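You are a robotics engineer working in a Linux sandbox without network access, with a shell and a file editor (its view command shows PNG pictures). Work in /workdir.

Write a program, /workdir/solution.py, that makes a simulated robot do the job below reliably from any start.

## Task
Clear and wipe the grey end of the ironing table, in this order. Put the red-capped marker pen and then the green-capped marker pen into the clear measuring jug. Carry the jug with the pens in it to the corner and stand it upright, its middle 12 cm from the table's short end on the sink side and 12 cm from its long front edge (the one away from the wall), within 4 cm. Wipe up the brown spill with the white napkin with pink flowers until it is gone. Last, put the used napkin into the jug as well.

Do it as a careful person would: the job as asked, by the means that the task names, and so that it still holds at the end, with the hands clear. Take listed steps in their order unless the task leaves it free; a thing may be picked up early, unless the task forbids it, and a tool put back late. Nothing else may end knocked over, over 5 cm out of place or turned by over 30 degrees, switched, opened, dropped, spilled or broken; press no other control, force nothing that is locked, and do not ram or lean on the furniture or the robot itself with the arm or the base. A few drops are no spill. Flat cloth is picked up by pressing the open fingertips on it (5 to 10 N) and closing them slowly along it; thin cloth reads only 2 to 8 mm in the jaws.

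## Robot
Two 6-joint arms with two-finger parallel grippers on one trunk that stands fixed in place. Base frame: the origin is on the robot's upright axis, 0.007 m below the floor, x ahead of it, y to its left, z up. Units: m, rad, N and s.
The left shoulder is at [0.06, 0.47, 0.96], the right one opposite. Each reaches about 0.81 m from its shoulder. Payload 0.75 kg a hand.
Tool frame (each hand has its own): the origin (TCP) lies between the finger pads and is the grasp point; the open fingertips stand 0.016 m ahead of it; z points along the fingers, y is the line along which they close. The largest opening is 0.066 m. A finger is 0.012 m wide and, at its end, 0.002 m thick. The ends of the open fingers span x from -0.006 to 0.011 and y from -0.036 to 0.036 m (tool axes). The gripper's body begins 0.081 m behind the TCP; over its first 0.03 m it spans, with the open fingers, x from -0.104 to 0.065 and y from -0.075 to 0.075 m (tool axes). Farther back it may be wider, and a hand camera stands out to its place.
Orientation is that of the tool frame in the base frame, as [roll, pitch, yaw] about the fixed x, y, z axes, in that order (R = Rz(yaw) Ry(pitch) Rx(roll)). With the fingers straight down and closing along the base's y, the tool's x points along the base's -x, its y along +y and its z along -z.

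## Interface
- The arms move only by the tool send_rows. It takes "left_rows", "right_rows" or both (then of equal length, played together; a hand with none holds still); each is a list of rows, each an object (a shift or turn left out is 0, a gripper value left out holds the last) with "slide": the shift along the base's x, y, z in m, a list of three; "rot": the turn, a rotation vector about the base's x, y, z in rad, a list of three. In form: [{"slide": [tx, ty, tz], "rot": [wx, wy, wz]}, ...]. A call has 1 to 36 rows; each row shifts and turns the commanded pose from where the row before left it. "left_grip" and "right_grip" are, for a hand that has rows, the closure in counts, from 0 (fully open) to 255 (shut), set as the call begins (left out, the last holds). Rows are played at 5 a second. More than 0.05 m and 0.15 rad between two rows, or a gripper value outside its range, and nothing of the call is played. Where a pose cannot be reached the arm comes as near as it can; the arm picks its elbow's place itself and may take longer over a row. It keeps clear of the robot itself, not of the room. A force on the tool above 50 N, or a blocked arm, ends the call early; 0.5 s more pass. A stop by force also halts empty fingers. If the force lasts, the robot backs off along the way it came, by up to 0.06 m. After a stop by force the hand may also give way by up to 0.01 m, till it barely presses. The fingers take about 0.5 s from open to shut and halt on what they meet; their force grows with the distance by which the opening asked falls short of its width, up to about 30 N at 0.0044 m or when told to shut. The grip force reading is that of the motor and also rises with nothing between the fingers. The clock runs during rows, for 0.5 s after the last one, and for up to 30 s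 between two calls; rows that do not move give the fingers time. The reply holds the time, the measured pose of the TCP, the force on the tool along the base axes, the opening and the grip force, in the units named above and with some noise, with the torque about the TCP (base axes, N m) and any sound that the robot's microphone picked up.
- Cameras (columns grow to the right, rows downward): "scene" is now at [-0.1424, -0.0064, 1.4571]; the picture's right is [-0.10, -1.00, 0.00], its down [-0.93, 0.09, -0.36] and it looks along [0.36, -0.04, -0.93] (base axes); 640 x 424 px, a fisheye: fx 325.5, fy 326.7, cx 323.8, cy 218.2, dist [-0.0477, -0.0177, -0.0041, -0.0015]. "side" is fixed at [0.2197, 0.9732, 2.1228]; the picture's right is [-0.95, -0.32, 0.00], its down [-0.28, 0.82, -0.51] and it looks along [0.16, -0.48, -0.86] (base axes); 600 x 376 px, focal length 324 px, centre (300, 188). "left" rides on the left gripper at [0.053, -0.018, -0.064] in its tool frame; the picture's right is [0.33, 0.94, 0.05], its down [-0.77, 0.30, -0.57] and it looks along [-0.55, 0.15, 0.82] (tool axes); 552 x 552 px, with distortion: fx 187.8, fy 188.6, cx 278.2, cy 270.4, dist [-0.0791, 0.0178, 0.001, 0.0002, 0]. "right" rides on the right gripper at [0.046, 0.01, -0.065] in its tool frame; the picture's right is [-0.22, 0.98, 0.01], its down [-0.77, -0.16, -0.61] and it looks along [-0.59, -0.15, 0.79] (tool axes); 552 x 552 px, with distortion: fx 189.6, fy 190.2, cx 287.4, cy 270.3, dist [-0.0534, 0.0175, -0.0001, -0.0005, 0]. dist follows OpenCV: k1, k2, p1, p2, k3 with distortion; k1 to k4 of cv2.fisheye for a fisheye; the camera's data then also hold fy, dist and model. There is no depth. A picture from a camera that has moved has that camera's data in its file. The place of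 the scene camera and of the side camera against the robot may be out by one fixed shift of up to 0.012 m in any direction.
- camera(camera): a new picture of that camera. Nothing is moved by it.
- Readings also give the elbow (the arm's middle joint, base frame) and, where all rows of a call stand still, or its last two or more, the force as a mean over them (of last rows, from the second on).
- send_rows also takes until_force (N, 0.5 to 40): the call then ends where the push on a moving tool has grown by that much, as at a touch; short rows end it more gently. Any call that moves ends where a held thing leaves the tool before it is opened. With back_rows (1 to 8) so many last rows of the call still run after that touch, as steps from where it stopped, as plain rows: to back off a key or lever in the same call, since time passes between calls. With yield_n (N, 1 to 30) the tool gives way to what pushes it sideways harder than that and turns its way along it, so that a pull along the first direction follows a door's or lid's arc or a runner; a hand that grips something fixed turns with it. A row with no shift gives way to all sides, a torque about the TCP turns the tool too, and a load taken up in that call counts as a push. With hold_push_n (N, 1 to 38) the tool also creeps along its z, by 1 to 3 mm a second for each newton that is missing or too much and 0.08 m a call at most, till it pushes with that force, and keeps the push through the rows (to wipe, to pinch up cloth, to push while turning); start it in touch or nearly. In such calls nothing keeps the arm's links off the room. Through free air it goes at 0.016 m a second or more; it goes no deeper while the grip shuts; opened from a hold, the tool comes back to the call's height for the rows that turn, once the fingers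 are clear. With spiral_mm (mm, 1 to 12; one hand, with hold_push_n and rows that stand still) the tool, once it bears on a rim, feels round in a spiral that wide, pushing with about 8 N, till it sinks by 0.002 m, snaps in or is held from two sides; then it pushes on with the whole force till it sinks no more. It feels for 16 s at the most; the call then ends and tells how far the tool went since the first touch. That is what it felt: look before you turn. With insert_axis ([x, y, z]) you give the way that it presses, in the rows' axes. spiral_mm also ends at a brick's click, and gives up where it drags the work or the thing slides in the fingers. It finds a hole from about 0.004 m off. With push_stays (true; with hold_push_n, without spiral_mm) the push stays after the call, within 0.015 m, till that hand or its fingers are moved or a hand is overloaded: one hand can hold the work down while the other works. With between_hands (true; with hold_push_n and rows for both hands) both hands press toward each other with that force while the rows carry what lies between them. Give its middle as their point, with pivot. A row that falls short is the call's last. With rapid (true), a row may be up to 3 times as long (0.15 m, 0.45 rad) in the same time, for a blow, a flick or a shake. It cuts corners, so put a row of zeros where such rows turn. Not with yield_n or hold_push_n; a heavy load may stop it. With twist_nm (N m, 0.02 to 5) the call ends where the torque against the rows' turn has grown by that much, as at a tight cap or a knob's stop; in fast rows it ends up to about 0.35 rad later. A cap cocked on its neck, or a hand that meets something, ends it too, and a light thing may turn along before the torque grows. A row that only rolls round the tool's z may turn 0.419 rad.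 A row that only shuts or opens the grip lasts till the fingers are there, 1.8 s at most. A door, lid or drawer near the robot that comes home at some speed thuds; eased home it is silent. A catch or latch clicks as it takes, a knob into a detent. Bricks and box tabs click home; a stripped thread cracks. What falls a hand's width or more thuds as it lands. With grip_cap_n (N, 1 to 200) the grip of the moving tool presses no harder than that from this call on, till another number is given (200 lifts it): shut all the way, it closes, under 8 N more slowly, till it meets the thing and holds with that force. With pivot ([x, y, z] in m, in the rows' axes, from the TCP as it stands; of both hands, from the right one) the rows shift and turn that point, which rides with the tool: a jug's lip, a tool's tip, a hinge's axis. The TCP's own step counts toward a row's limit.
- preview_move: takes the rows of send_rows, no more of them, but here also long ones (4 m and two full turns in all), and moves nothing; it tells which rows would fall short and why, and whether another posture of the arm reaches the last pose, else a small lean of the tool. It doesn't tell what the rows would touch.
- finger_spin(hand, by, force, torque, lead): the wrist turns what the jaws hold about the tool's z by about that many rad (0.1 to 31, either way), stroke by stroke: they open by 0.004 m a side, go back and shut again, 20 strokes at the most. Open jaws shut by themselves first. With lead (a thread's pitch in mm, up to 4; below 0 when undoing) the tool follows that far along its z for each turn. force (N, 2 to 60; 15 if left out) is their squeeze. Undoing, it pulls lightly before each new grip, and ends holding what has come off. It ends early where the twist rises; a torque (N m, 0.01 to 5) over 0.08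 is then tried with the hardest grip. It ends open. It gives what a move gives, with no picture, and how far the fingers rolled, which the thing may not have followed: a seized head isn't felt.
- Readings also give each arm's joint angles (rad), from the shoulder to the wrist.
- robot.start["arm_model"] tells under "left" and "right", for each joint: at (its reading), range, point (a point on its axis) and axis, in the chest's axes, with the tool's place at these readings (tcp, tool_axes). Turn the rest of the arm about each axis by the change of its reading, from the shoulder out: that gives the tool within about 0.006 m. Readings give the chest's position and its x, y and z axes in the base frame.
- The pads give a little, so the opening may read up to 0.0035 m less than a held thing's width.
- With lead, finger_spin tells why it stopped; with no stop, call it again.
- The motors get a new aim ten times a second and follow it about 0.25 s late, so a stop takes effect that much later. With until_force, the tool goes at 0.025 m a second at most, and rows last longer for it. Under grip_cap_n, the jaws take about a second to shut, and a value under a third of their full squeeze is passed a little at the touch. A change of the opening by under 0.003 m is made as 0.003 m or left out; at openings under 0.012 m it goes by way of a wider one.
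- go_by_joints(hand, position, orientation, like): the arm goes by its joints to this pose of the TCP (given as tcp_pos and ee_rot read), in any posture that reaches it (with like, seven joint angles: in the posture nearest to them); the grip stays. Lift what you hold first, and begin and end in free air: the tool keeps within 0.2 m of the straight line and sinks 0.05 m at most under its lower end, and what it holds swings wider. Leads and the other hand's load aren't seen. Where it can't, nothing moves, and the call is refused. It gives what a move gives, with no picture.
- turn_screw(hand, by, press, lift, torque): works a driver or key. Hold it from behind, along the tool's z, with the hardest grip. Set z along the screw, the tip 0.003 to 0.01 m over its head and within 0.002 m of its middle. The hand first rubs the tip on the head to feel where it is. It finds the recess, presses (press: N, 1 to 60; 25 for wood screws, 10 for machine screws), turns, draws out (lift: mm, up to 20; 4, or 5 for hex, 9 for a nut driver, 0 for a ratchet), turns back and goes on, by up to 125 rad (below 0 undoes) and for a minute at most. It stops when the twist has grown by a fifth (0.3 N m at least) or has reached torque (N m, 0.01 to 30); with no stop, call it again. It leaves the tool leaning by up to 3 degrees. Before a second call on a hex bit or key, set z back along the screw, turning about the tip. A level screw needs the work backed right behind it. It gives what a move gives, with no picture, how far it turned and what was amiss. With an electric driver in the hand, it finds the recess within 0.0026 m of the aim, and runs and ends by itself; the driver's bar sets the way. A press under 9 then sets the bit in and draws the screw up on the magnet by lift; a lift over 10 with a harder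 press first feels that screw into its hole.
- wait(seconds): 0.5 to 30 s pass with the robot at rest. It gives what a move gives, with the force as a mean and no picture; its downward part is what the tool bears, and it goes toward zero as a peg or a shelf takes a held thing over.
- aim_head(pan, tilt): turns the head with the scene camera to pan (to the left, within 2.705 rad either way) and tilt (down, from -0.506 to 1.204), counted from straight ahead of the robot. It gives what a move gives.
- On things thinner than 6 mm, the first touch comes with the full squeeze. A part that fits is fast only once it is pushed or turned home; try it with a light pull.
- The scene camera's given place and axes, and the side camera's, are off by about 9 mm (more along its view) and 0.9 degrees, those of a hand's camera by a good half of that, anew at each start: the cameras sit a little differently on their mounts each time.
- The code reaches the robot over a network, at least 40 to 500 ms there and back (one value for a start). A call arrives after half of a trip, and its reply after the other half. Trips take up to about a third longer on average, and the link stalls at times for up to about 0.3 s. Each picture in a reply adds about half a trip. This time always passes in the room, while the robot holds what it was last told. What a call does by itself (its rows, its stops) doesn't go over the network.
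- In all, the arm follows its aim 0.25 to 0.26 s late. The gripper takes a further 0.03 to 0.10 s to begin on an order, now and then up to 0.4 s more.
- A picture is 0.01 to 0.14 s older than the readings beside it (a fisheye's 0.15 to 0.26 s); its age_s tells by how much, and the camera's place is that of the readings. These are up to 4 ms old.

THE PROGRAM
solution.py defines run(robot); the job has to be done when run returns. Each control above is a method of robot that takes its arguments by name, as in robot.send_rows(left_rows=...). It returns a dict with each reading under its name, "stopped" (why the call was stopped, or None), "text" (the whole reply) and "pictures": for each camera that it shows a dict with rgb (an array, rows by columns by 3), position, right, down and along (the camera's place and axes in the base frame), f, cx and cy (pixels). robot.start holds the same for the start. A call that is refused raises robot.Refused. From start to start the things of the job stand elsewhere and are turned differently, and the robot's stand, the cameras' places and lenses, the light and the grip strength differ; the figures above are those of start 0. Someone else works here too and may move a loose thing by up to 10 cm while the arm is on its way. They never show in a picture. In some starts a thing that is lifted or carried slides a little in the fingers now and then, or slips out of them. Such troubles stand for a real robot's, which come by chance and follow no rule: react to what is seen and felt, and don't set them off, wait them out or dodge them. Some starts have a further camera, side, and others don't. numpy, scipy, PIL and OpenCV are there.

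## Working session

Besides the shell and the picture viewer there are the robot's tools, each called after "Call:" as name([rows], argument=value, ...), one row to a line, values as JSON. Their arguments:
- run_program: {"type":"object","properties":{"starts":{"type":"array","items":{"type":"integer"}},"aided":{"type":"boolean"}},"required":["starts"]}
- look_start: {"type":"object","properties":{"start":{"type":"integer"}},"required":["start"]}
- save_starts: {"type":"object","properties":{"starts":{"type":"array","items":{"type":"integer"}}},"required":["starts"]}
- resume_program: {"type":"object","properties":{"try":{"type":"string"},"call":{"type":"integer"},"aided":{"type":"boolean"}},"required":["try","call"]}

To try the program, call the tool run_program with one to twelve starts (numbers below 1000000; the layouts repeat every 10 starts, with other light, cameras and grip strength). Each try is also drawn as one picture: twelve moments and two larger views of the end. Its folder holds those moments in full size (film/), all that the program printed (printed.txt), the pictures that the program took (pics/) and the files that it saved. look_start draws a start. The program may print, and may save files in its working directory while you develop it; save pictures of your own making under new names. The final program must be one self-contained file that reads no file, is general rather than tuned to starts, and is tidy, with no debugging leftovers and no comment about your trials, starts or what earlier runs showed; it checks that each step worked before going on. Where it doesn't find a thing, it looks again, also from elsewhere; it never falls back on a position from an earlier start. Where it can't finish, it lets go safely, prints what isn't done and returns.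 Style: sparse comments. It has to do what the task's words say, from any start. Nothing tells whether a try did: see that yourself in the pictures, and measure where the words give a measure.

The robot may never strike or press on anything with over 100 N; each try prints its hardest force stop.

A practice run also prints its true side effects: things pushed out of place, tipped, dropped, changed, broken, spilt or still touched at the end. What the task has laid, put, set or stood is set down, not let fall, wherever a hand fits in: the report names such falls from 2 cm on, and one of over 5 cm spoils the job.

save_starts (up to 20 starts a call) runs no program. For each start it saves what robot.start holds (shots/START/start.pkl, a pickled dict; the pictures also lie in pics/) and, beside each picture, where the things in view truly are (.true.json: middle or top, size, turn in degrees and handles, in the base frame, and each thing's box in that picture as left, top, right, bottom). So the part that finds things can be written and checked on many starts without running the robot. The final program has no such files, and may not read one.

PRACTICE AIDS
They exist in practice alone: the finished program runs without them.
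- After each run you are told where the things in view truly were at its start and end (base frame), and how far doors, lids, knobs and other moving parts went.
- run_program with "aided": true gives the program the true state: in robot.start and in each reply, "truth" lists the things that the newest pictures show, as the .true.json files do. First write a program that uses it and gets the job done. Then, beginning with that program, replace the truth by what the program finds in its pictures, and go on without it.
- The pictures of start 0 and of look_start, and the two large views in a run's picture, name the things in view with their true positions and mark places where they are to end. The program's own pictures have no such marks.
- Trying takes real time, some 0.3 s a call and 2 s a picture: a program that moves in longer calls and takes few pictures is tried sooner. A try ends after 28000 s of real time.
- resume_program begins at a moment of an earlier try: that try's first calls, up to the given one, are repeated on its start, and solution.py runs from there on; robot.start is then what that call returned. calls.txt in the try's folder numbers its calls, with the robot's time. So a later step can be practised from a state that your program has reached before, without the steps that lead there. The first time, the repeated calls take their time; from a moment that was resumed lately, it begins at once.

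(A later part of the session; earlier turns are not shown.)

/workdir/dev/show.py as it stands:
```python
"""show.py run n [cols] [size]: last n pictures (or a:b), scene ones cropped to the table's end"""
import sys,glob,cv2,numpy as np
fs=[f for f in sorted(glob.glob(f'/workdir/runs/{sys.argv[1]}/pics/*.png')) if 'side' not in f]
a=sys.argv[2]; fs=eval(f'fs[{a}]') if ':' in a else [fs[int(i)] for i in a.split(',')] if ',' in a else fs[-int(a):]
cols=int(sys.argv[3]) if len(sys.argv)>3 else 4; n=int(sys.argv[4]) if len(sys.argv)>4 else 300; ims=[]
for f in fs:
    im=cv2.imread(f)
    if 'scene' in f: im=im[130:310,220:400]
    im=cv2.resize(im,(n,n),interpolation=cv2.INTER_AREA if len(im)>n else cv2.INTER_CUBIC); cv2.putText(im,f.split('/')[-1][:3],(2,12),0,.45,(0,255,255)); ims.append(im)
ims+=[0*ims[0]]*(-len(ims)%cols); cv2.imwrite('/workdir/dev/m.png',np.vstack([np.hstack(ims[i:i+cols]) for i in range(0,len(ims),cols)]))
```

View /workdir/dev/both023.png

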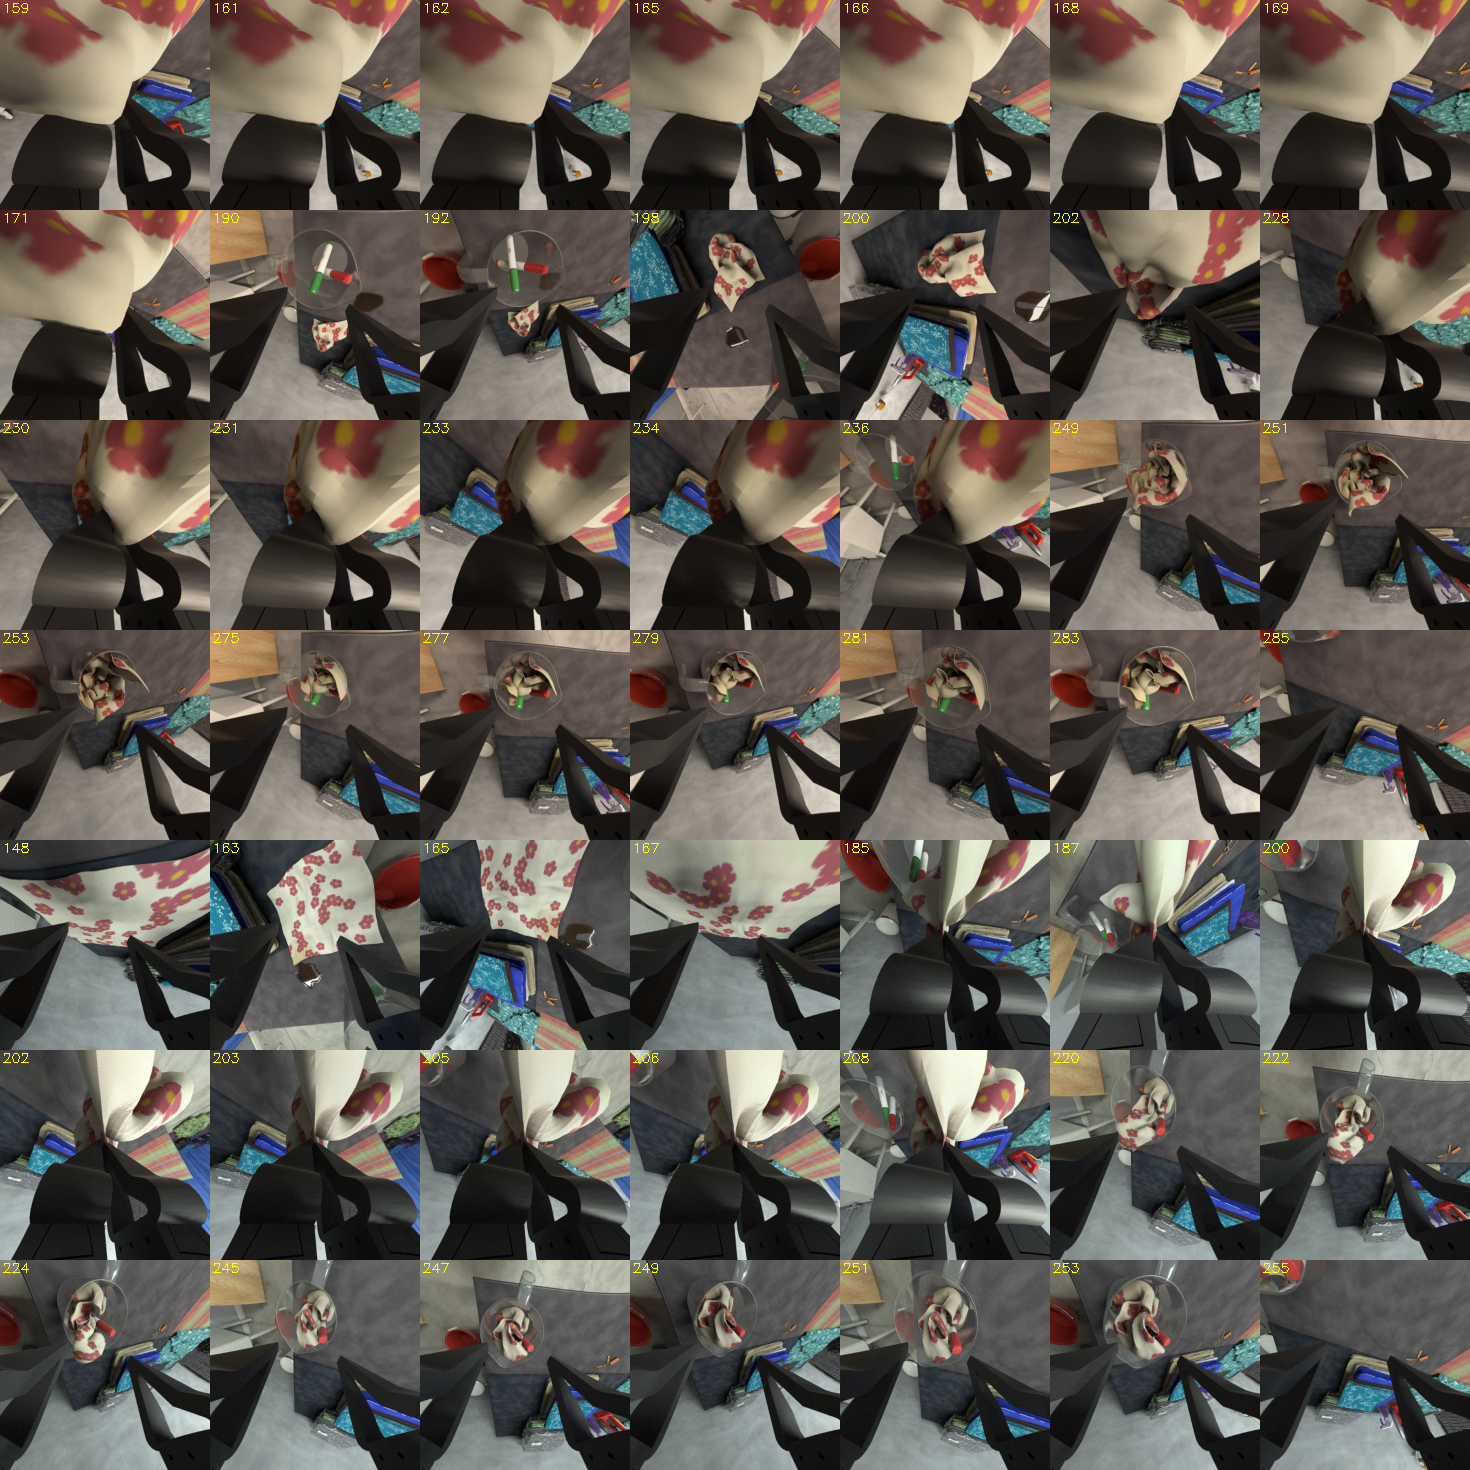

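Call:
run_program(starts=[31410,52761,73122,94483,115844,137205,158566,179927,201288,222649,345671,456786], aided=false)

```text
start 31410: the program ran to its end; ended at 521 s after 247 calls; force stops 0; side effects: none; picture: runs/024_start31410/film.png
truly, at the start (base frame, m): marker pen middle [0.552, 0.609, 0.763], turned 153.0 degrees; measuring jug middle [0.417, 0.865, 0.821], turned -51.0 degrees; marker pen middle [0.605, 0.69, 0.763], turned 152.0 degrees; grey table corner top [0.457, 0.706, 0.755], turned -51.0 degrees; flowered napkin middle [0.754, 0.829, 0.755], its own corners [[0.557, 0.841, 0.755], [0.727, 0.646, 0.756], [0.932, 0.814, 0.755], [0.762, 1.009, 0.755]], 100% lying open; lint roller middle [0.61, -0.519, 0.857], turned -31.0 degrees; grimy old sponge middle [0.634, -0.671, 0.847]; small brass cash box key middle [0.414, -0.825, 0.861], turned -51.0 degrees; cash box lock middle [0.43, -0.84, 0.86], turned to -0.0 degrees (shut 0.0, open 90.0)
truly, at the end (base frame, m): marker pen middle [0.507, 0.612, 0.808], turned -43.0 degrees; measuring jug middle [0.514, 0.604, 0.821], turned -45.0 degrees; marker pen middle [0.488, 0.613, 0.809], turned 116.0 degrees; grey table corner top [0.457, 0.706, 0.755], turned -51.0 degrees; flowered napkin middle [0.504, 0.614, 0.839], its own corners [[0.468, 0.592, 0.759], [0.494, 0.605, 0.774], [0.56, 0.592, 0.913], [0.473, 0.656, 0.879]], 14% lying open; lint roller middle [0.61, -0.519, 0.857], turned -31.0 degrees; grimy old sponge middle [0.634, -0.671, 0.847]; small brass cash box key middle [0.414, -0.825, 0.861], turned -51.0 degrees; folded teal batik headscarf middle [0.624, 1.065, 0.866], its own corners [[0.471, 1.072, 0.866], [0.475, 1.068, 0.868], [0.478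, 1.07, 0.87], [0.481, 1.076, 0.87]], 27% lying open; folded brown cloth middle [0.617, 1.07, 0.859], its own corners [[0.45, 1.074, 0.86], [0.456, 1.071, 0.861], [0.459, 1.073, 0.863], [0.461, 1.08, 0.864]], 27% lying open; folded blue jersey middle [0.584, 1.078, 0.837]; cash box lock middle [0.43, -0.84, 0.86], turned to -0.0 degrees (shut 0.0, open 90.0); folded white shirt middle [0.587, 1.085, 0.799]; folded beige trousers middle [0.59, 1.072, 0.768]
truly, parts that move: cash box lock turns from 0 (shut) to 90 (open) degrees: -0 at the start, -0 to -0 on the way, -0 at the end; left brass key turns from -60 (shut) to 60 (open) degrees: -60 at the start, -60 to -60 on the way, -60 at the end; right brass key turns from -60 (shut) to 60 (open) degrees: -60 at the start, -60 to -60 on the way, -60 at the end

start 52761: the program ran to its end; ended at 433 s after 207 calls; force stops 0; side effects: none; picture: runs/024_start52761/film.png
truly, at the start (base frame, m): marker pen middle [0.442, 0.667, 0.755], turned 142.0 degrees; measuring jug middle [0.235, 0.878, 0.818], turned -52.0 degrees; marker pen middle [0.446, 0.752, 0.755], turned -11.0 degrees; grey table corner top [0.291, 0.736, 0.746], turned -40.0 degrees; flowered napkin middle [0.557, 0.918, 0.747], its own corners [[0.36, 0.889, 0.747], [0.568, 0.732, 0.747], [0.735, 0.94, 0.747], [0.527, 1.096, 0.747]], 100% lying open; lint roller middle [0.694, -0.434, 0.848], turned -20.0 degrees; grimy old sponge middle [0.749, -0.579, 0.838]
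truly, at the end (base frame, m): marker pen middle [0.343, 0.663, 0.808], turned -55.0 degrees; measuring jug middle [0.371, 0.647, 0.818], turned -45.0 degrees; marker pen middle [0.36, 0.648, 0.806], turned -164.0 degrees; grey table corner top [0.291, 0.736, 0.746], turned -40.0 degrees; flowered napkin middle [0.378, 0.661, 0.821], its own corners [[0.407, 0.657, 0.751], [0.392, 0.644, 0.777], [0.405, 0.634, 0.815], [0.366, 0.707, 0.81]], 12% lying open; lint roller middle [0.694, -0.434, 0.848], turned -20.0 degrees; folded teal batik headscarf middle [0.38, 1.122, 0.857], its own corners [[0.228, 1.097, 0.858], [0.233, 1.094, 0.86], [0.236, 1.097, 0.861], [0.237, 1.103, 0.862]], 27% lying open; folded brown cloth middle [0.372, 1.126, 0.851], its own corners [[0.208, 1.096, 0.851], [0.214, 1.093, 0.853], [0.217, 1.096, 0.855], [0.218, 1.103, 0.856]], 27% lying open; folded blue jersey middle [0.338, 1.127, 0.828]; grimy old sponge middle [0.749, -0.579, 0.838]; folded white shirt middle [0.34, 1.135, 0.79]; folded beige trousers middle [0.345, 1.123, 0.759]
truly, parts that move: right brass key turns from -60 (shut) to 60 (open) degrees: -60 at the start, -60 to -60 on the way, -60 at the end; left brass key turns from -60 (shut) to 60 (open) degrees: -60 at the start, -60 to -60 on the way, -60 at the end; spray nozzle turns from 0 (shut) to 90 (open) degrees: 90 at the start, 90 to 90 on the way, 90 at the end

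start 73122: the program ran to its end; ended at 363 s after 218 calls; force stops 0; side effects: none; picture: runs/024_start73122/film.png
truly, at the start (base frame, m): marker pen middle [0.509, 0.711, 0.825], turned 164.0 degrees; measuring jug middle [0.288, 1.013, 0.897], turned -152.0 degrees; marker pen middle [0.562, 0.805, 0.825], turned 146.0 degrees; grey table corner top [0.376, 0.834, 0.815], turned -49.0 degrees; flowered napkin middle [0.694, 0.985, 0.816], its own corners [[0.477, 0.987, 0.816], [0.675, 0.783, 0.816], [0.89, 0.978, 0.816], [0.693, 1.182, 0.816]], 100% lying open; lint roller middle [0.61, -0.497, 0.928], turned -29.0 degrees; small brass cash box key middle [0.404, -0.832, 0.937], turned -49.0 degrees
truly, at the end (base frame, m): marker pen middle [0.472, 0.705, 0.882], turned 48.0 degrees; measuring jug middle [0.436, 0.706, 0.897], turned -155.0 degrees; marker pen middle [0.442, 0.742, 0.895], turned 123.0 degrees; grey table corner top [0.376, 0.834, 0.815], turned -49.0 degrees; flowered napkin middle [0.445, 0.702, 0.896], its own corners [[0.428, 0.674, 0.82], [0.468, 0.661, 0.859], [0.408, 0.746, 0.969], [0.466, 0.663, 0.827]], 13% lying open; lint roller middle [0.61, -0.497, 0.928], turned -29.0 degrees; folded teal batik headscarf middle [0.539, 1.235, 0.936], its own corners [[0.371, 1.234, 0.937], [0.376, 1.23, 0.939], [0.379, 1.233, 0.941], [0.382, 1.239, 0.942]], 27% lying open; small brass cash box key middle [0.404, -0.832, 0.937], turned -49.0 degrees; folded brown cloth middle [0.531, 1.241, 0.929], its own corners [[0.348, 1.236, 0.93], [0.355, 1.232, 0.932], [0.358, 1.235, 0.934], [0.361, 1.242, 0.935]], 26% lying open; folded blue jersey middle [0.494, 1.248, 0.905]
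truly, parts that move: left brass key turns from -60 (shut) to 60 (open) degrees: -60 at the start, -60 to -60 on the way, -60 at the end; right brass key turns from -60 (shut) to 60 (open) degrees: -60 at the start, -60 to -60 on the way, -60 at the end

start 94483: the program ran to its end; ended at 397 s after 242 calls; force stops 0; side effects: none; picture: runs/024_start94483/film.png
truly, at the start (base frame, m): marker pen middle [0.5, 0.582, 0.837], turned 99.0 degrees; measuring jug middle [0.274, 0.881, 0.908], turned -171.0 degrees; marker pen middle [0.525, 0.664, 0.837], turned -49.0 degrees; grey table corner top [0.347, 0.719, 0.827], turned -50.0 degrees; flowered napkin middle [0.672, 0.864, 0.828], its own corners [[0.453, 0.872, 0.828], [0.648, 0.661, 0.828], [0.869, 0.853, 0.828], [0.675, 1.064, 0.828]], 100% lying open; lint roller middle [0.554, -0.629, 0.941], turned -30.0 degrees
truly, at the end (base frame, m): marker pen middle [0.415, 0.611, 0.895], turned -6.0 degrees; measuring jug middle [0.404, 0.588, 0.908], turned -144.0 degrees; marker pen middle [0.434, 0.594, 0.894], turned -123.0 degrees; grey table corner top [0.347, 0.719, 0.827], turned -50.0 degrees; flowered napkin middle [0.415, 0.587, 0.911], its own corners [[0.425, 0.567, 0.897], [0.409, 0.578, 0.834], [0.47, 0.617, 0.892], [0.379, 0.638, 0.888]], 13% lying open; lint roller middle [0.554, -0.629, 0.941], turned -30.0 degrees; folded teal batik headscarf middle [0.521, 1.12, 0.949], its own corners [[0.351, 1.123, 0.95], [0.356, 1.119, 0.952], [0.36, 1.121, 0.954], [0.363, 1.128, 0.955]], 27% lying open; folded brown cloth middle [0.513, 1.126, 0.942], its own corners [[0.329, 1.125, 0.943], [0.335, 1.121, 0.945], [0.338, 1.124, 0.947], [0.341, 1.132, 0.948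]], 26% lying open; folded blue jersey middle [0.476, 1.134, 0.917]
truly, parts that move: left brass key turns from -60 (shut) to 60 (open) degrees: -60 at the start, -60 to -60 on the way, -60 at the end; right brass key turns from -60 (shut) to 60 (open) degrees: -60 at the start, -60 to -60 on the way, -60 at the end

start 115844: the program ran to its end; ended at 354 s after 186 calls; force stops 0; side effects: none; picture: runs/024_start115844/film.png
truly, at the start (base frame, m): marker pen middle [0.454, 0.637, 0.772], turned -37.0 degrees; measuring jug middle [0.259, 0.897, 0.834], turned -44.0 degrees; marker pen middle [0.516, 0.707, 0.772], turned 127.0 degrees; grey table corner top [0.321, 0.743, 0.764], turned -44.0 degrees; flowered napkin middle [0.603, 0.905, 0.764], its own corners [[0.403, 0.892, 0.764], [0.6, 0.718, 0.765], [0.785, 0.914, 0.764], [0.587, 1.088, 0.764]], 100% lying open
truly, at the end (base frame, m): marker pen middle [0.385, 0.676, 0.822], turned 177.0 degrees; measuring jug middle [0.399, 0.648, 0.834], turned -46.0 degrees; marker pen middle [0.399, 0.662, 0.822], turned -83.0 degrees; grey table corner top [0.321, 0.743, 0.764], turned -44.0 degrees; flowered napkin middle [0.392, 0.649, 0.815], its own corners [[0.353, 0.635, 0.781], [0.36, 0.623, 0.775], [0.437, 0.644, 0.86], [0.422, 0.697, 0.859]], 13% lying open; folded teal batik headscarf middle [0.441, 1.126, 0.876], its own corners [[0.286, 1.112, 0.877], [0.291, 1.109, 0.879], [0.294, 1.111, 0.88], [0.296, 1.118, 0.881]], 27% lying open; folded brown cloth middle [0.433, 1.13, 0.87], its own corners [[0.265, 1.112, 0.87], [0.271, 1.109, 0.872], [0.274, 1.112, 0.874], [0.276, 1.119, 0.875]], 27% lying open; folded blue jersey middle [0.399, 1.134, 0.847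]; folded white shirt middle [0.401, 1.141, 0.809]; folded beige trousers middle [0.406, 1.129, 0.777]
truly, parts that move: left brass key turns from -60 (shut) to 60 (open) degrees: -60 at the start, -60 to -60 on the way, -60 at the end; right brass key turns from -60 (shut) to 60 (open) degrees: -60 at the start, -60 to -60 on the way, -60 at the end

start 137205: the program ran to its end; ended at 341 s after 203 calls; force stops 0; side effects: none; picture: runs/024_start137205/film.png
truly, at the start (base frame, m): marker pen middle [0.485, 0.73, 0.762], turned -42.0 degrees; measuring jug middle [0.308, 0.941, 0.825], turned -42.0 degrees; marker pen middle [0.53, 0.806, 0.762], turned -158.0 degrees; grey table corner top [0.373, 0.792, 0.753], turned -42.0 degrees; flowered napkin middle [0.646, 0.963, 0.754], its own corners [[0.449, 0.942, 0.754], [0.65, 0.777, 0.754], [0.825, 0.977, 0.754], [0.624, 1.142, 0.754]], 100% lying open
truly, at the end (base frame, m): marker pen middle [0.437, 0.718, 0.813], turned 9.0 degrees; measuring jug middle [0.447, 0.702, 0.825], turned -37.0 degrees; marker pen middle [0.419, 0.707, 0.811], turned 124.0 degrees; grey table corner top [0.373, 0.792, 0.753], turned -42.0 degrees; flowered napkin middle [0.441, 0.702, 0.829], its own corners [[0.427, 0.679, 0.76], [0.445, 0.715, 0.758], [0.469, 0.746, 0.805], [0.436, 0.705, 0.812]], 13% lying open; folded teal batik headscarf middle [0.478, 1.174, 0.865], its own corners [[0.326, 1.155, 0.865], [0.331, 1.152, 0.867], [0.334, 1.155, 0.869], [0.336, 1.161, 0.869]], 27% lying open; folded brown cloth middle [0.471, 1.178, 0.858], its own corners [[0.305, 1.155, 0.859], [0.312, 1.152, 0.86], [0.314, 1.155, 0.862], [0.316, 1.162, 0.863]], 27% lying open; folded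 blue jersey middle [0.437, 1.181, 0.836]; folded white shirt middle [0.439, 1.188, 0.798]; folded beige trousers middle [0.444, 1.176, 0.767]
truly, parts that move: right brass key turns from -60 (shut) to 60 (open) degrees: -60 at the start, -60 to -60 on the way, -60 at the end; left brass key turns from -60 (shut) to 60 (open) degrees: -60 at the start, -60 to -60 on the way, -60 at the end

start 158566: the program ran to its end; ended at 419 s after 255 calls; force stops 0; side effects: none; picture: runs/024_start158566/film.png
truly, at the start (base frame, m): marker pen middle [0.558, 0.724, 0.746], turned -15.0 degrees; measuring jug middle [0.319, 0.93, 0.804], turned -142.0 degrees; marker pen middle [0.579, 0.787, 0.746], turned -39.0 degrees; grey table corner top [0.419, 0.783, 0.738], turned -39.0 degrees; flowered napkin middle [0.676, 0.964, 0.738], its own corners [[0.485, 0.933, 0.738], [0.69, 0.783, 0.739], [0.849, 0.988, 0.738], [0.645, 1.137, 0.738]], 100% lying open; small brass cash box key middle [0.7, -0.681, 0.845], turned -39.0 degrees
truly, at the end (base frame, m): marker pen middle [0.485, 0.703, 0.793], turned -95.0 degrees; measuring jug middle [0.485, 0.695, 0.804], turned -162.0 degrees; marker pen middle [0.498, 0.692, 0.791], turned 30.0 degrees; grey table corner top [0.419, 0.783, 0.738], turned -39.0 degrees; flowered napkin middle [0.509, 0.697, 0.813], its own corners [[0.499, 0.699, 0.804], [0.495, 0.663, 0.755], [0.5, 0.748, 0.841], [0.496, 0.722, 0.744]], 13% lying open; folded teal batik headscarf middle [0.501, 1.161, 0.847], its own corners [[0.354, 1.134, 0.847], [0.359, 1.132, 0.849], [0.361, 1.134, 0.85], [0.363, 1.14, 0.851]], 27% lying open; folded brown cloth middle [0.493, 1.164, 0.84], its own corners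 [[0.334, 1.132, 0.841], [0.34, 1.13, 0.842], [0.342, 1.133, 0.844], [0.343, 1.14, 0.845]], 27% lying open; folded blue jersey middle [0.46, 1.165, 0.818]; small brass cash box key middle [0.7, -0.681, 0.845], turned -39.0 degrees; right brass key middle [0.211, 1.049, 0.739], turned to -60.0 degrees (shut -60.0, open 60.0); folded white shirt middle [0.462, 1.172, 0.781]; folded beige trousers middle [0.467, 1.16, 0.751]; left brass key middle [0.183, 1.06, 0.739], turned to -60.0 degrees (shut -60.0, open 60.0)
truly, parts that move: right brass key turns from -60 (shut) to 60 (open) degrees: -60 at the start, -60 to -60 on the way, -60 at the end; left brass key turns from -60 (shut) to 60 (open) degrees: -60 at the start, -60 to -60 on the way, -60 at the end

start 179927: the program ran to its end; ended at 342 s after 198 calls; force stops 1, the hardest at 57 N; side effects: none; picture: runs/024_start179927/film.png
truly, at the start (base frame, m): marker pen middle [0.477, 0.626, 0.739], turned -45.0 degrees; measuring jug middle [0.258, 0.898, 0.804], turned 133.0 degrees; marker pen middle [0.5, 0.732, 0.739], turned 157.0 degrees; grey table corner top [0.352, 0.73, 0.73], turned -43.0 degrees; flowered napkin middle [0.623, 0.89, 0.731], its own corners [[0.43, 0.875, 0.731], [0.622, 0.709, 0.731], [0.798, 0.9, 0.731], [0.606, 1.066, 0.731]], 100% lying open; lint roller middle [0.668, -0.436, 0.831], turned -23.0 degrees; grimy old sponge middle [0.712, -0.581, 0.821]; cash box lid middle [0.584, -0.822, 0.881], turned to -0.0 degrees (shut 0.0, open 105.0)
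truly, at the end (base frame, m): marker pen middle [0.431, 0.66, 0.792], turned 8.0 degrees; measuring jug middle [0.424, 0.638, 0.804], turned -150.0 degrees; marker pen middle [0.448, 0.643, 0.787], turned 42.0 degrees; grey table corner top [0.352, 0.73, 0.73], turned -43.0 degrees; flowered napkin middle [0.429, 0.632, 0.823], its own corners [[0.367, 0.623, 0.909], [0.487, 0.627, 0.834], [0.432, 0.615, 0.755], [0.436, 0.669, 0.802]], 14% lying open; lint roller middle [0.668, -0.436, 0.831], turned -23.0 degrees; folded teal batik headscarf middle [0.464, 1.101, 0.839], its own corners [[0.315, 1.087, 0.84], [0.32, 1.084, 0.841], [0.323, 1.086, 0.843], [0.324, 1.092, 0.844]], 27% lying open; folded brown cloth middle [0.457, 1.105, 0.833], its own corners [[0.295, 1.087, 0.833], [0.301, 1.084, 0.835], [0.304, 1.086, 0.837], [0.305, 1.093, 0.838]], 27% lying open; folded blue jersey middle [0.424, 1.109, 0.811]; grimy old sponge middle [0.712, -0.581, 0.821]; folded white shirt middle [0.426, 1.116, 0.774]; cash box lid middle [0.584, -0.822, 0.881], turned to -0.0 degrees (shut 0.0, open 105.0); folded beige trousers middle [0.431, 1.104, 0.743]; left brass key middle [0.182, 1.061, 0.732], turned to -60.0 degrees (shut -60.0, open 60.0); bunch of keys middle [0.157, 1.063, 0.734], turned 12.0 degrees
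truly, parts that move: cash box lid turns from 0 (shut) to 105 (open) degrees: -0 at the start, -0 to -0 on the way, -0 at the end; left brass key turns from -60 (shut) to 60 (open) degrees: -60 at the start, -60 to -60 on the way, -60 at the end; right brass key turns from -60 (shut) to 60 (open) degrees: -60 at the start, -60 to -60 on the way, -60 at the end

start 201288: the program ran to its end; ended at 394 s after 241 calls; force stops 0; side effects: none; picture: runs/024_start201288/film.png
truly, at the start (base frame, m): marker pen middle [0.485, 0.602, 0.743], turned -58.0 degrees; measuring jug middle [0.288, 0.862, 0.803], turned -81.0 degrees; marker pen middle [0.531, 0.671, 0.743], turned -22.0 degrees; grey table corner top [0.353, 0.699, 0.734], turned -49.0 degrees; flowered napkin middle [0.641, 0.836, 0.735], its own corners [[0.445, 0.838, 0.735], [0.624, 0.653, 0.735], [0.818, 0.83, 0.735], [0.639, 1.014, 0.735]], 100% lying open; lint roller middle [0.567, -0.503, 0.834], turned -29.0 degrees; grimy old sponge middle [0.598, -0.653, 0.826]; small brass cash box key middle [0.382, -0.81, 0.843], turned -49.0 degrees; cash box lock middle [0.399, -0.825, 0.842], turned to -0.0 degrees (shut 0.0, open 90.0); sponge middle [0.689, -0.699, 0.826]; cash box lid middle [0.447, -0.884, 0.886], turned to -0.0 degrees (shut 0.0, open 105.0)
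truly, at the end (base frame, m): marker pen middle [0.414, 0.632, 0.793], turned 6.0 degrees; measuring jug middle [0.415, 0.605, 0.803], turned -81.0 degrees; marker pen middle [0.393, 0.622, 0.792], turned -82.0 degrees; grey table corner top [0.353, 0.699, 0.734], turned -49.0 degrees; flowered napkin middle [0.415, 0.608, 0.816], its own corners [[0.377, 0.586, 0.885], [0.375, 0.592, 0.787], [0.451, 0.591, 0.781], [0.389, 0.647, 0.788]], 12% lying open; lint roller middle [0.567, -0.503, 0.834], turned -29.0 degrees; grimy old sponge middle [0.598, -0.653, 0.826]; small brass cash box key middle [0.382, -0.81, 0.843], turned -49.0 degrees; folded teal batik headscarf middle [0.5, 1.062, 0.844], its own corners [[0.348, 1.061, 0.845], [0.353, 1.058, 0.846], [0.356, 1.06, 0.848], [0.358, 1.066, 0.849]], 27% lying open; folded brown cloth middle [0.492, 1.067, 0.838], its own corners [[0.328, 1.063, 0.838], [0.334, 1.06, 0.84], [0.336, 1.062, 0.842], [0.339, 1.069, 0.843]], 27% lying open; folded blue jersey middle [0.46, 1.073, 0.816]; cash box lock middle [0.399, -0.825, 0.842], turned to -0.0 degrees (shut 0.0, open 90.0); sponge middle [0.689, -0.699, 0.826]; folded white shirt middle [0.462, 1.081, 0.778]; folded beige trousers middle [0.466, 1.068, 0.748]; left brass key middle [0.226, 1.046, 0.736], turned to -60.0 degrees (shut -60.0, open 60.0)
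truly, parts that move: cash box lock turns from 0 (shut) to 90 (open) degrees: -0 at the start, -0 to -0 on the way, -0 at the end; cash box lid turns from 0 (shut) to 105 (open) degrees: -0 at the start, -0 to -0 on the way, -0 at the end; left brass key turns from -60 (shut) to 60 (open) degrees: -60 at the start, -60 to -60 on the way, -60 at the end; right brass key turns from -60 (shut) to 60 (open) degrees: -60 at the start, -60 to -60 on the way, -60 at the end

start 222649: the program ran to its end; ended at 324 s after 179 calls; force stops 0; side effects: none; picture: runs/024_start222649/film.png
truly, at the start (base frame, m): marker pen middle [0.394, 0.719, 0.837], turned 164.0 degrees; measuring jug middle [0.205, 0.953, 0.907], turned -44.0 degrees; marker pen middle [0.466, 0.788, 0.837], turned -61.0 degrees; grey table corner top [0.274, 0.785, 0.828], turned -44.0 degrees; flowered napkin middle [0.582, 0.966, 0.828], its own corners [[0.362, 0.95, 0.828], [0.581, 0.76, 0.829], [0.781, 0.977, 0.828], [0.563, 1.166, 0.828]], 100% lying open; lint roller middle [0.631, -0.541, 0.939], turned -24.0 degrees
truly, at the end (base frame, m): marker pen middle [0.356, 0.685, 0.9], turned 16.0 degrees; measuring jug middle [0.353, 0.663, 0.907], turned -40.0 degrees; marker pen middle [0.332, 0.674, 0.892], turned 109.0 degrees; grey table corner top [0.274, 0.785, 0.828], turned -44.0 degrees; flowered napkin middle [0.332, 0.667, 0.903], its own corners [[0.312, 0.632, 0.833], [0.288, 0.658, 0.907], [0.394, 0.678, 0.86], [0.342, 0.671, 0.88]], 12% lying open; folded teal batik headscarf middle [0.403, 1.206, 0.95], its own corners [[0.233, 1.19, 0.951], [0.238, 1.187, 0.953], [0.242, 1.189, 0.955], [0.244, 1.196, 0.956]], 27% lying open; folded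 brown cloth middle [0.394, 1.211, 0.943], its own corners [[0.21, 1.19, 0.944], [0.217, 1.187, 0.946], [0.22, 1.189, 0.948], [0.222, 1.197, 0.949]], 26% lying open; folded blue jersey middle [0.357, 1.215, 0.918]; lint roller middle [0.631, -0.541, 0.939], turned -24.0 degrees
truly, parts that move: right brass key turns from -60 (shut) to 60 (open) degrees: -60 at the start, -60 to -60 on the way, -60 at the end; left brass key turns from -60 (shut) to 60 (open) degrees: -60 at the start, -60 to -60 on the way, -60 at the end

start 345671: the program ran to its end; ended at 240 s after 133 calls; force stops 0; side effects: none; picture: runs/024_start345671/film.png
truly, at the start (base frame, m): marker pen middle [0.442, 0.667, 0.755], turned 142.0 degrees; measuring jug middle [0.235, 0.878, 0.818], turned -52.0 degrees; marker pen middle [0.446, 0.752, 0.755], turned -11.0 degrees; grey table corner top [0.291, 0.736, 0.746], turned -40.0 degrees; flowered napkin middle [0.557, 0.918, 0.747], its own corners [[0.36, 0.889, 0.747], [0.568, 0.732, 0.747], [0.735, 0.94, 0.747], [0.527, 1.096, 0.747]], 100% lying open; lint roller middle [0.694, -0.434, 0.848], turned -20.0 degrees; grimy old sponge middle [0.749, -0.579, 0.838]
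truly, at the end (base frame, m): marker pen middle [0.195, 0.888, 0.817], turned 0.0 degrees; measuring jug middle [0.235, 0.878, 0.818], turned -52.0 degrees; marker pen middle [0.446, 0.752, 0.755], turned -11.0 degrees; grey table corner top [0.291, 0.736, 0.746], turned -40.0 degrees; flowered napkin middle [0.557, 0.918, 0.747], its own corners [[0.36, 0.889, 0.747], [0.568, 0.732, 0.747], [0.735, 0.94, 0.747], [0.527, 1.096, 0.747]], 100% lying open; lint roller middle [0.694, -0.434, 0.848], turned -20.0 degrees; grimy old sponge middle [0.749, -0.579, 0.838]; left brass key middle [0.053, 1.034, 0.748], turned to -60.0 degrees (shut -60.0, open 60.0); right brass key middle [0.078, 1.054, 0.748], turned to -60.0 degrees (shut -60.0, open 60.0)
truly, parts that move: right brass key turns from -60 (shut) to 60 (open) degrees: -60 at the start, -60 to -60 on the way, -60 at the end; left brass key turns from -60 (shut) to 60 (open) degrees: -60 at the start, -60 to -60 on the way, -60 at the end
Stopped: the red pen was not found. Not done: putting the red pen into the jug; putting the green pen into the jug; standing the jug at the corner; wiping up the spill; putting the napkin into the jug; confirming the jug's place and the clean table.

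start 456786: the program ran to its end; ended at 564 s after 309 calls; force stops 0; side effects: none; picture: runs/024_start456786/film.png
truly, at the start (base frame, m): marker pen middle [0.558, 0.724, 0.746], turned -15.0 degrees; measuring jug middle [0.319, 0.93, 0.804], turned -142.0 degrees; marker pen middle [0.579, 0.787, 0.746], turned -39.0 degrees; grey table corner top [0.419, 0.783, 0.738], turned -39.0 degrees; flowered napkin middle [0.676, 0.964, 0.738], its own corners [[0.485, 0.933, 0.738], [0.69, 0.783, 0.739], [0.849, 0.988, 0.738], [0.645, 1.137, 0.738]], 100% lying open; small brass cash box key middle [0.7, -0.681, 0.845], turned -39.0 degrees
truly, at the end (base frame, m): marker pen middle [0.476, 0.701, 0.8], turned -14.0 degrees; measuring jug middle [0.485, 0.695, 0.804], turned -136.0 degrees; marker pen middle [0.495, 0.711, 0.793], turned -19.0 degrees; grey table corner top [0.419, 0.783, 0.738], turned -39.0 degrees; flowered napkin middle [0.498, 0.702, 0.813], its own corners [[0.412, 0.665, 0.837], [0.508, 0.663, 0.753], [0.551, 0.712, 0.878], [0.462, 0.73, 0.757]], 15% lying open; folded teal batik headscarf middle [0.501, 1.161, 0.847], its own corners [[0.354, 1.134, 0.847], [0.359, 1.132, 0.849], [0.361, 1.134, 0.85], [0.363, 1.14, 0.851]], 27% lying open; folded brown cloth middle [0.493, 1.164, 0.84], its own corners [[0.334, 1.132, 0.841], [0.34, 1.13, 0.842], [0.342, 1.133, 0.844], [0.343, 1.14, 0.845]], 27% lying open; folded blue jersey middle [0.46, 1.165, 0.818]; right brass key middle [0.211, 1.049, 0.739], turned to -60.0 degrees (shut -60.0, open 60.0); small brass cash box key middle [0.7, -0.681, 0.845], turned -39.0 degrees; folded white shirt middle [0.462, 1.172, 0.781]; folded beige trousers middle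 [0.467, 1.16, 0.751]; left brass key middle [0.183, 1.06, 0.739], turned to -60.0 degrees (shut -60.0, open 60.0); cash box lock middle [0.72, -0.692, 0.844], turned to -0.0 degrees (shut 0.0, open 90.0); bunch of keys middle [0.189, 1.083, 0.741], turned -89.0 degrees
truly, parts that move: right brass key turns from -60 (shut) to 60 (open) degrees: -60 at the start, -60 to -60 on the way, -60 at the end; left brass key turns from -60 (shut) to 60 (open) degrees: -60 at the start, -60 to -60 on the way, -60 at the end; cash box lock turns from 0 (shut) to 90 (open) degrees: -0 at the start, -0 to -0 on the way, -0 at the end
```

```bash
cd /workdir
cp solution.py dev/final023.py; cp -r parts dev/bak024
for r in runs/024_*; do echo "== $r: $(cat $r/printed.txt | cut -c1-100)"; done; ls runs/024_start345671/pics/*left.png | xargs -n1 basename | tr '\n' ' '; python dev/show.py 024_start345671 18:26 4 380; cat dev/lib.py; cat dev/harness.py
```

```text
== runs/024_start115844: 
== runs/024_start137205: 
== runs/024_start158566: 
== runs/024_start179927: 
== runs/024_start201288: 
== runs/024_start222649: 
== runs/024_start31410: 
== runs/024_start345671: Stopped: the red pen was not found. Not done: putting the red pen into the jug; putting the green pe
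== runs/024_start456786: 
== runs/024_start52761: 
== runs/024_start73122: 
== runs/024_start94483: 
000_left.png 004_left.png 007_left.png 009_left.png 011_left.png 014_left.png 017_left.png 019_left.png 022_left.png 024_left.png 027_left.png 029_left.png 032_left.png 035_left.png 037_left.png 040_left.png 056_left.png 058_left.png 065_left.png 068_left.png 070_left.png 073_left.png 075_left.png 077_left.png 080_left.png 082_left.png 085_left.png 087_left.png 090_left.png 092_left.png 094_left.png 097_left.png 099_left.png 101_left.png 104_left.png 106_left.png 109_left.png 111_left.png 115_left.png 117_left.png 119_left.png 122_left.png 124_left.png 126_left.png 129_left.png 131_left.png 133_left.png 135_left.png 138_left.png 140_left.png 142_left.png 145_left.png 147_left.png 149_left.png 151_left.png 154_left.png 156_left.png 158_left.png import glob,pickle,json,sys,time,os
for _f in sorted(glob.glob('/workdir/parts/*.py')): exec(compile(open(_f).read(),_f,'exec'))
np.set_printoptions(precision=3,suppress=True,linewidth=200)
def dbg(*a): print(*a)
def load(d,errors=None):
    log=pickle.load(open(d+'/log.pkl','rb')); ch=Chain(log[0][-1]); V=[]; S=[]
    if errors is not None: ch.errors=errors
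    for i,e in enumerate(log):
        o=e[-1]
        if 'left_tcp_pos' in o: rp=(np.array(o['left_tcp_pos']),Rotation.from_euler('xyz',o['left_ee_rot']).as_matrix()); w=o['left_gripper_width']
        if i and 'left' in o['pictures']: V.append(HandView(o['pictures']['left'],ch,rp,w)); V[-1].i=i; V[-1].truth=o.get('truth')
        if i and 'scene' in o['pictures']: S.append(View(o['pictures']['scene'])); S[-1].i=i
    return log,ch,V,S
def truth(st):
    T={}
    for f in glob.glob(f'/workdir/shots/{st%10}/pics/*.true.json'):
        for t in json.load(open(f))['things']:
            t.pop('box',None)
            if t not in T.setdefault(t['name'],[]): T[t['name']].append(t)
    return T
def stno(d): return int(d.rstrip('/').split('start')[-1].split('_')[0])
def save(ims,cols,f='dev/m.png',sc=1):
    ims=[np.dstack([i]*3) if i.ndim==2 else i for i in ims]; ims=[cv2.resize(i.clip(0,255).astype(np.uint8),None,fx=sc,fy=sc,interpolation=cv2.INTER_AREA) for i in ims]
    h=max(i.shape[0] for i in ims); w=max(i.shape[1] for i in ims); W=np.zeros((h*((len(ims)+cols-1)//cols),w*cols,3),np.uint8)
    for k,i in enumerate(ims): W[h*(k//cols):h*(k//cols)+i.shape[0],w*(k%cols):w*(k%cols)+i.shape[1]]=i
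    cv2.imwrite(f,W[...,::-1])
def showerr(e): return f'{np.degrees(e[:9]).round(2)} {(e[9:]*1e3).round(1)}'
def loadcal(d,n=12):
    f=d+'/cal.pkl'
    if not os.path.exists(f):
        log,ch,V,S=load(d); T=truth(stno(d)); c=at_height(ch.shoulder+0.62*heading(ch.azimuth(np.array(T['flowered napkin'][0]['centre']))),T['grey table corner'][0]['top'][2])
        M=calibrate(ch,V[:n],c); pickle.dump((ch.errors,M,c),open(f,'wb'))
    e,M,c=pickle.load(open(f,'rb')); log,ch,V,S=load(d,e); z,M=level(ch,V,M,c); return log,ch,V,S,M,at_height(c,z)
D5=[f'runs/005_start{i}' for i in (10,1,2,3,4,5,6,7,8,9)]
def loadfound(d):
    e,lean,tb,grey,pens,jug,nap,sp=pickle.load(open(d+'/found.pkl','rb')); log,ch,V,S=load(d,e); ch.lean=lean
    for v in V: v.settle()
    return log,ch,V,S,tb,grey,pens,jug,nap,sp
def loadstate(d,sf=None):
    d='/workdir/runs/'+d; sf=sf or sorted(glob.glob(d+'/state*.pkl'),key=lambda f:int(f.split('state')[-1][:-4]))[-1]
    s,e,lean,aim,C,st=pickle.load(open(sf,'rb'))
    def un(v):
        if isinstance(v,dict): return {k:un(x) for k,x in v.items()}
        if isinstance(v,tuple) and len(v)==3 and isinstance(v[0],str) and v[0]=='@': return globals()[v[1]](**v[2])
        return v
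    import types; J=types.SimpleNamespace(**un(s)); J.chain=ch=Chain(st); ch.errors,ch.lean=e,lean; J.planner=Planner(ch,J.table,C); J.V={}; J.S={}
    J.log=log=pickle.load(open(d+'/log.pkl','rb'))
    for i,e in enumerate(log):
        o=e[-1]
        if 'left_tcp_pos' in o: rp=(np.array(o['left_tcp_pos']),Rotation.from_euler('xyz',o['left_ee_rot']).as_matrix()); w=o['left_gripper_width']
        if i and 'left' in o['pictures']: J.V[i]=HandView(o['pictures']['left'],ch,rp,w)
        if i and 'scene' in o['pictures']: J.S[i]=View(o['pictures']['scene'])
    return J


import pickle as _pk, time as _time, traceback as _tb
np.set_printoptions(precision=4, suppress=True, linewidth=200)
_LOG = []
_F = open('dbg.txt', 'w')
def dbg(*a):
    print(f'[{len(_LOG)-1}]', *[round(float(x), 4) if isinstance(x, (float, np.floating)) else x for x in a], file=_F, flush=True)
class _Rob:
    def __init__(s, r):
        s._r = r; s.start = r.start; s.Refused = r.Refused; _LOG.append(('start', {}, r.start))
    def __getattr__(s, n):
        if n.startswith('_'): raise AttributeError(n)
        def f(**k):
            t = _time.time(); o = getattr(s._r, n)(**k); _LOG.append((n, k, o))
            if n == 'camera': pass
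            elif 'left_tcp_pos' in o:
                extra = [l for l in o['text'].split('\n') if not l.startswith(('time', 'left_', 'right', 'chest', 'head pan', 'left joints allow'))]
                dbg('  ', n.replace('send_rows', ''), len(k.get('left_rows', [])), np.sum([r['slide'] for r in k.get('left_rows', [])], 0).round(3), {a: b for a, b in k.items() if a != 'left_rows'} or '', 't', o['time'], o['left_tcp_pos'], 'F', o['left_force'], 'w', o['left_gripper_width'], o['left_grasp_force'], o['stopped'] or '', extra or '')
            return o
        return f
_run = run
def run(robot):
    try:
        _run(_Rob(robot))
    except BaseException:
        dbg(_tb.format_exc()); raise
    finally:
        _pk.dump(_LOG, open('log.pkl', 'wb'))
def _plain(v):
    if isinstance(v, dict): return {k: _plain(x) for k, x in v.items()}
    if type(v).__name__ in ('Table', 'Palette', 'Jug', 'Pen', 'Patch'): return ('@', type(v).__name__, dict(vars(v)))
    return v
def _unplain(v):
    if isinstance(v, dict): return {k: _unplain(x) for k, x in v.items()}
    if isinstance(v, tuple) and len(v) == 3 and isinstance(v[0], str) and v[0] == '@': return globals()[v[1]](**v[2])
    return v
def dbg_state(job):
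    s = _plain({k: v for k, v in vars(job).items() if k not in ('robot', 'arm', 'chain', 'planner', 'views')})
    _pk.dump((s, job.chain.errors, job.chain.lean, job.arm.aim, job.planner.clutter, {k: _START.get(k, _LOG[0][-1].get(k)) for k in ('arm_model', 'chest position')}), open(f'state{len(_LOG)-1}.pkl', 'wb'))
    dbg('STATE saved')
_START = {}
def _restore(robot, blob):
    import base64
    s, e, lean, aim, clutter, st = _pk.loads(base64.b64decode(blob)); _START.update(st)
    robot.start = {**robot.start, **robot.wait(seconds=0.5), **st}
    job = Job(robot); vars(job).update(_unplain(s)); job.chain.errors, job.chain.lean, job.arm.aim = e, lean, aim
    job.planner = Planner(job.chain, job.table, clutter)
    return job

def dbg_shots(job, cams=('scene', 'side')):
    for c in cams:
        try: o = job.robot.camera(camera=c)
        except job.robot.Refused: continue
        for t in o.get('truth') or []:
            if 'napkin' in t['name'] and c == cams[0]: dbg('   NAP', t.get('centre'), t.get('own_corners'), t.get('top_z'), t.get('lies_open'))
```

View /workdir/dev/m.png

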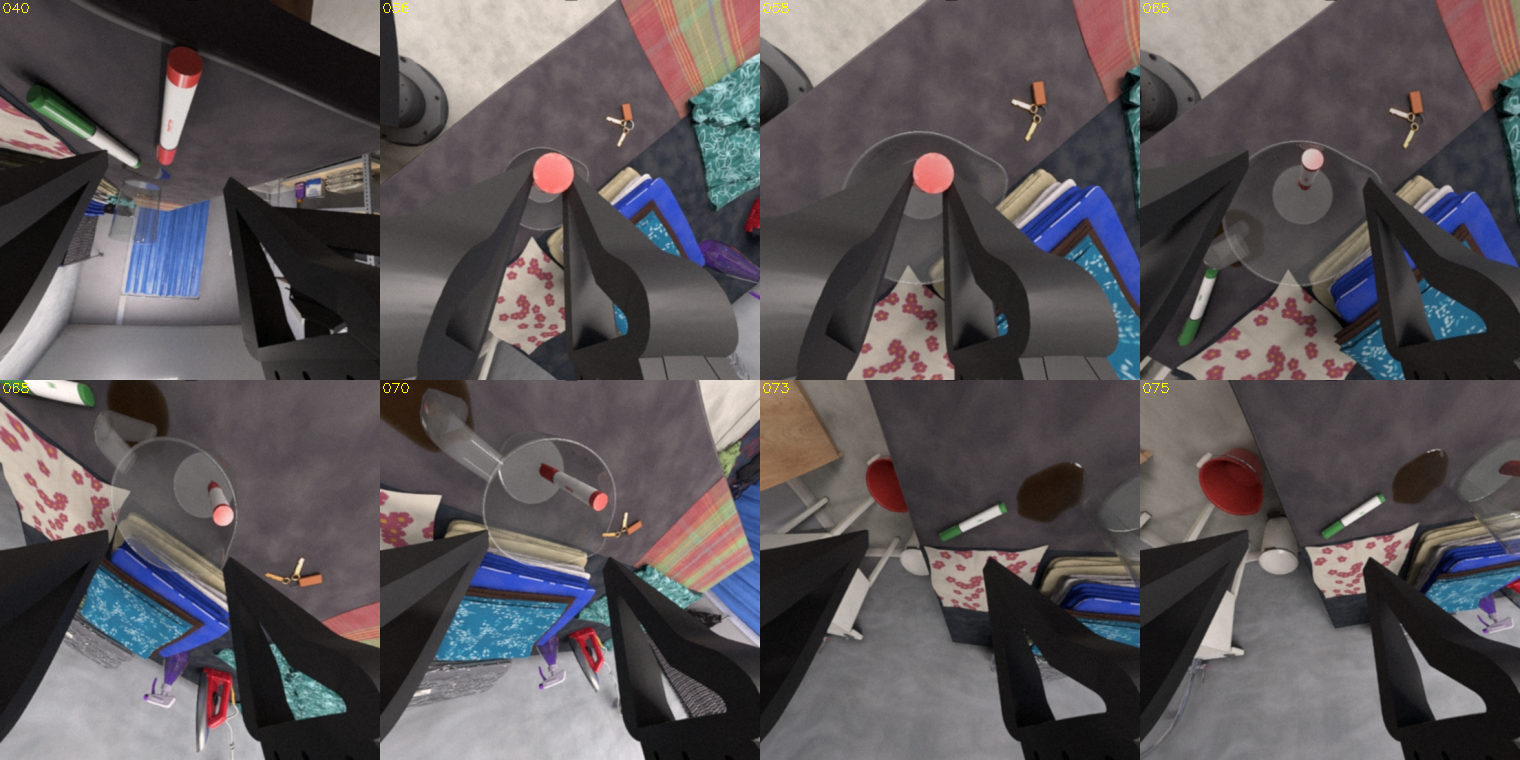

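```bash
cd /workdir && cat runs/024_start345671/pics/068_left.json | head -c 900; echo; python - <<'E'
import cv2,numpy as np
np.set_printoptions(precision=2,suppress=True)
s=552/380
for f,pts in (('070',dict(cap=(168,90),barrel=(195,107),plug=(219,121),table=(280,40),bottom=(140,90),spill=(25,25))),('068',dict(cap=(214,104),barrel=(217,115),plug=(222,135),table=(280,60))),('065',dict(cap=(163,186),barrel=(168,175),plug=(172,158),table=(200,80)))):
    im=cv2.imread(f'runs/024_start345671/pics/{f}_left.png')[...,::-1].astype(np.float32); L=np.log(cv2.GaussianBlur(im,(0,0),.7)+10)
    g=L[int(pts['table'][1]*s),int(pts['table'][0]*s)]
    for k,(x,y) in pts.items(): print(f,k,im[int(y*s),int(x*s)],L[int(y*s),int(x*s)]-g)
E
python dev/show.py 024_start456786 24 6 255
```

```text
{"position": [0.1708, 0.8389, 1.0284], "right": [-0.966, 0.0038, -0.2585], "down": [-0.1519, 0.8009, 0.5791], "along": [0.2093, 0.5987, -0.7731], "f": 238.3, "cx": 276.5, "cy": 284.6, "fy": 238.6, "dist": [-0.1221, 0.0434, 0.0014, -0.0001, 0], "model": "radial", "age_s": 0.042}
070 cap [70. 18. 16.] [-0.28 -1.22 -1.29]
070 barrel [116. 111. 109.] [0.16 0.21 0.16]
070 plug [255. 134. 128.] [0.9  0.36 0.29]
070 table [100.  92.  94.] [0. 0. 0.]
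070 bottom [116. 111. 109.] [0.15 0.21 0.17]
070 spill [48. 29. 15.] [-0.62 -0.91 -1.39]
068 cap [113.  40.  41.] [ 0.13 -0.67 -0.68]
068 barrel [141. 131. 130.] [0.34 0.37 0.32]
068 plug [246. 168. 163.] [0.87 0.59 0.54]
068 table [99. 90. 92.] [0. 0. 0.]
065 cap [70. 35. 35.] [-0.06 -0.52 -0.55]
065 barrel [91. 86. 85.] [0.18 0.23 0.17]
065 plug [211. 181. 178.] [0.96 0.92 0.86]
065 table [74. 66. 70.] [0. 0. 0.]
```

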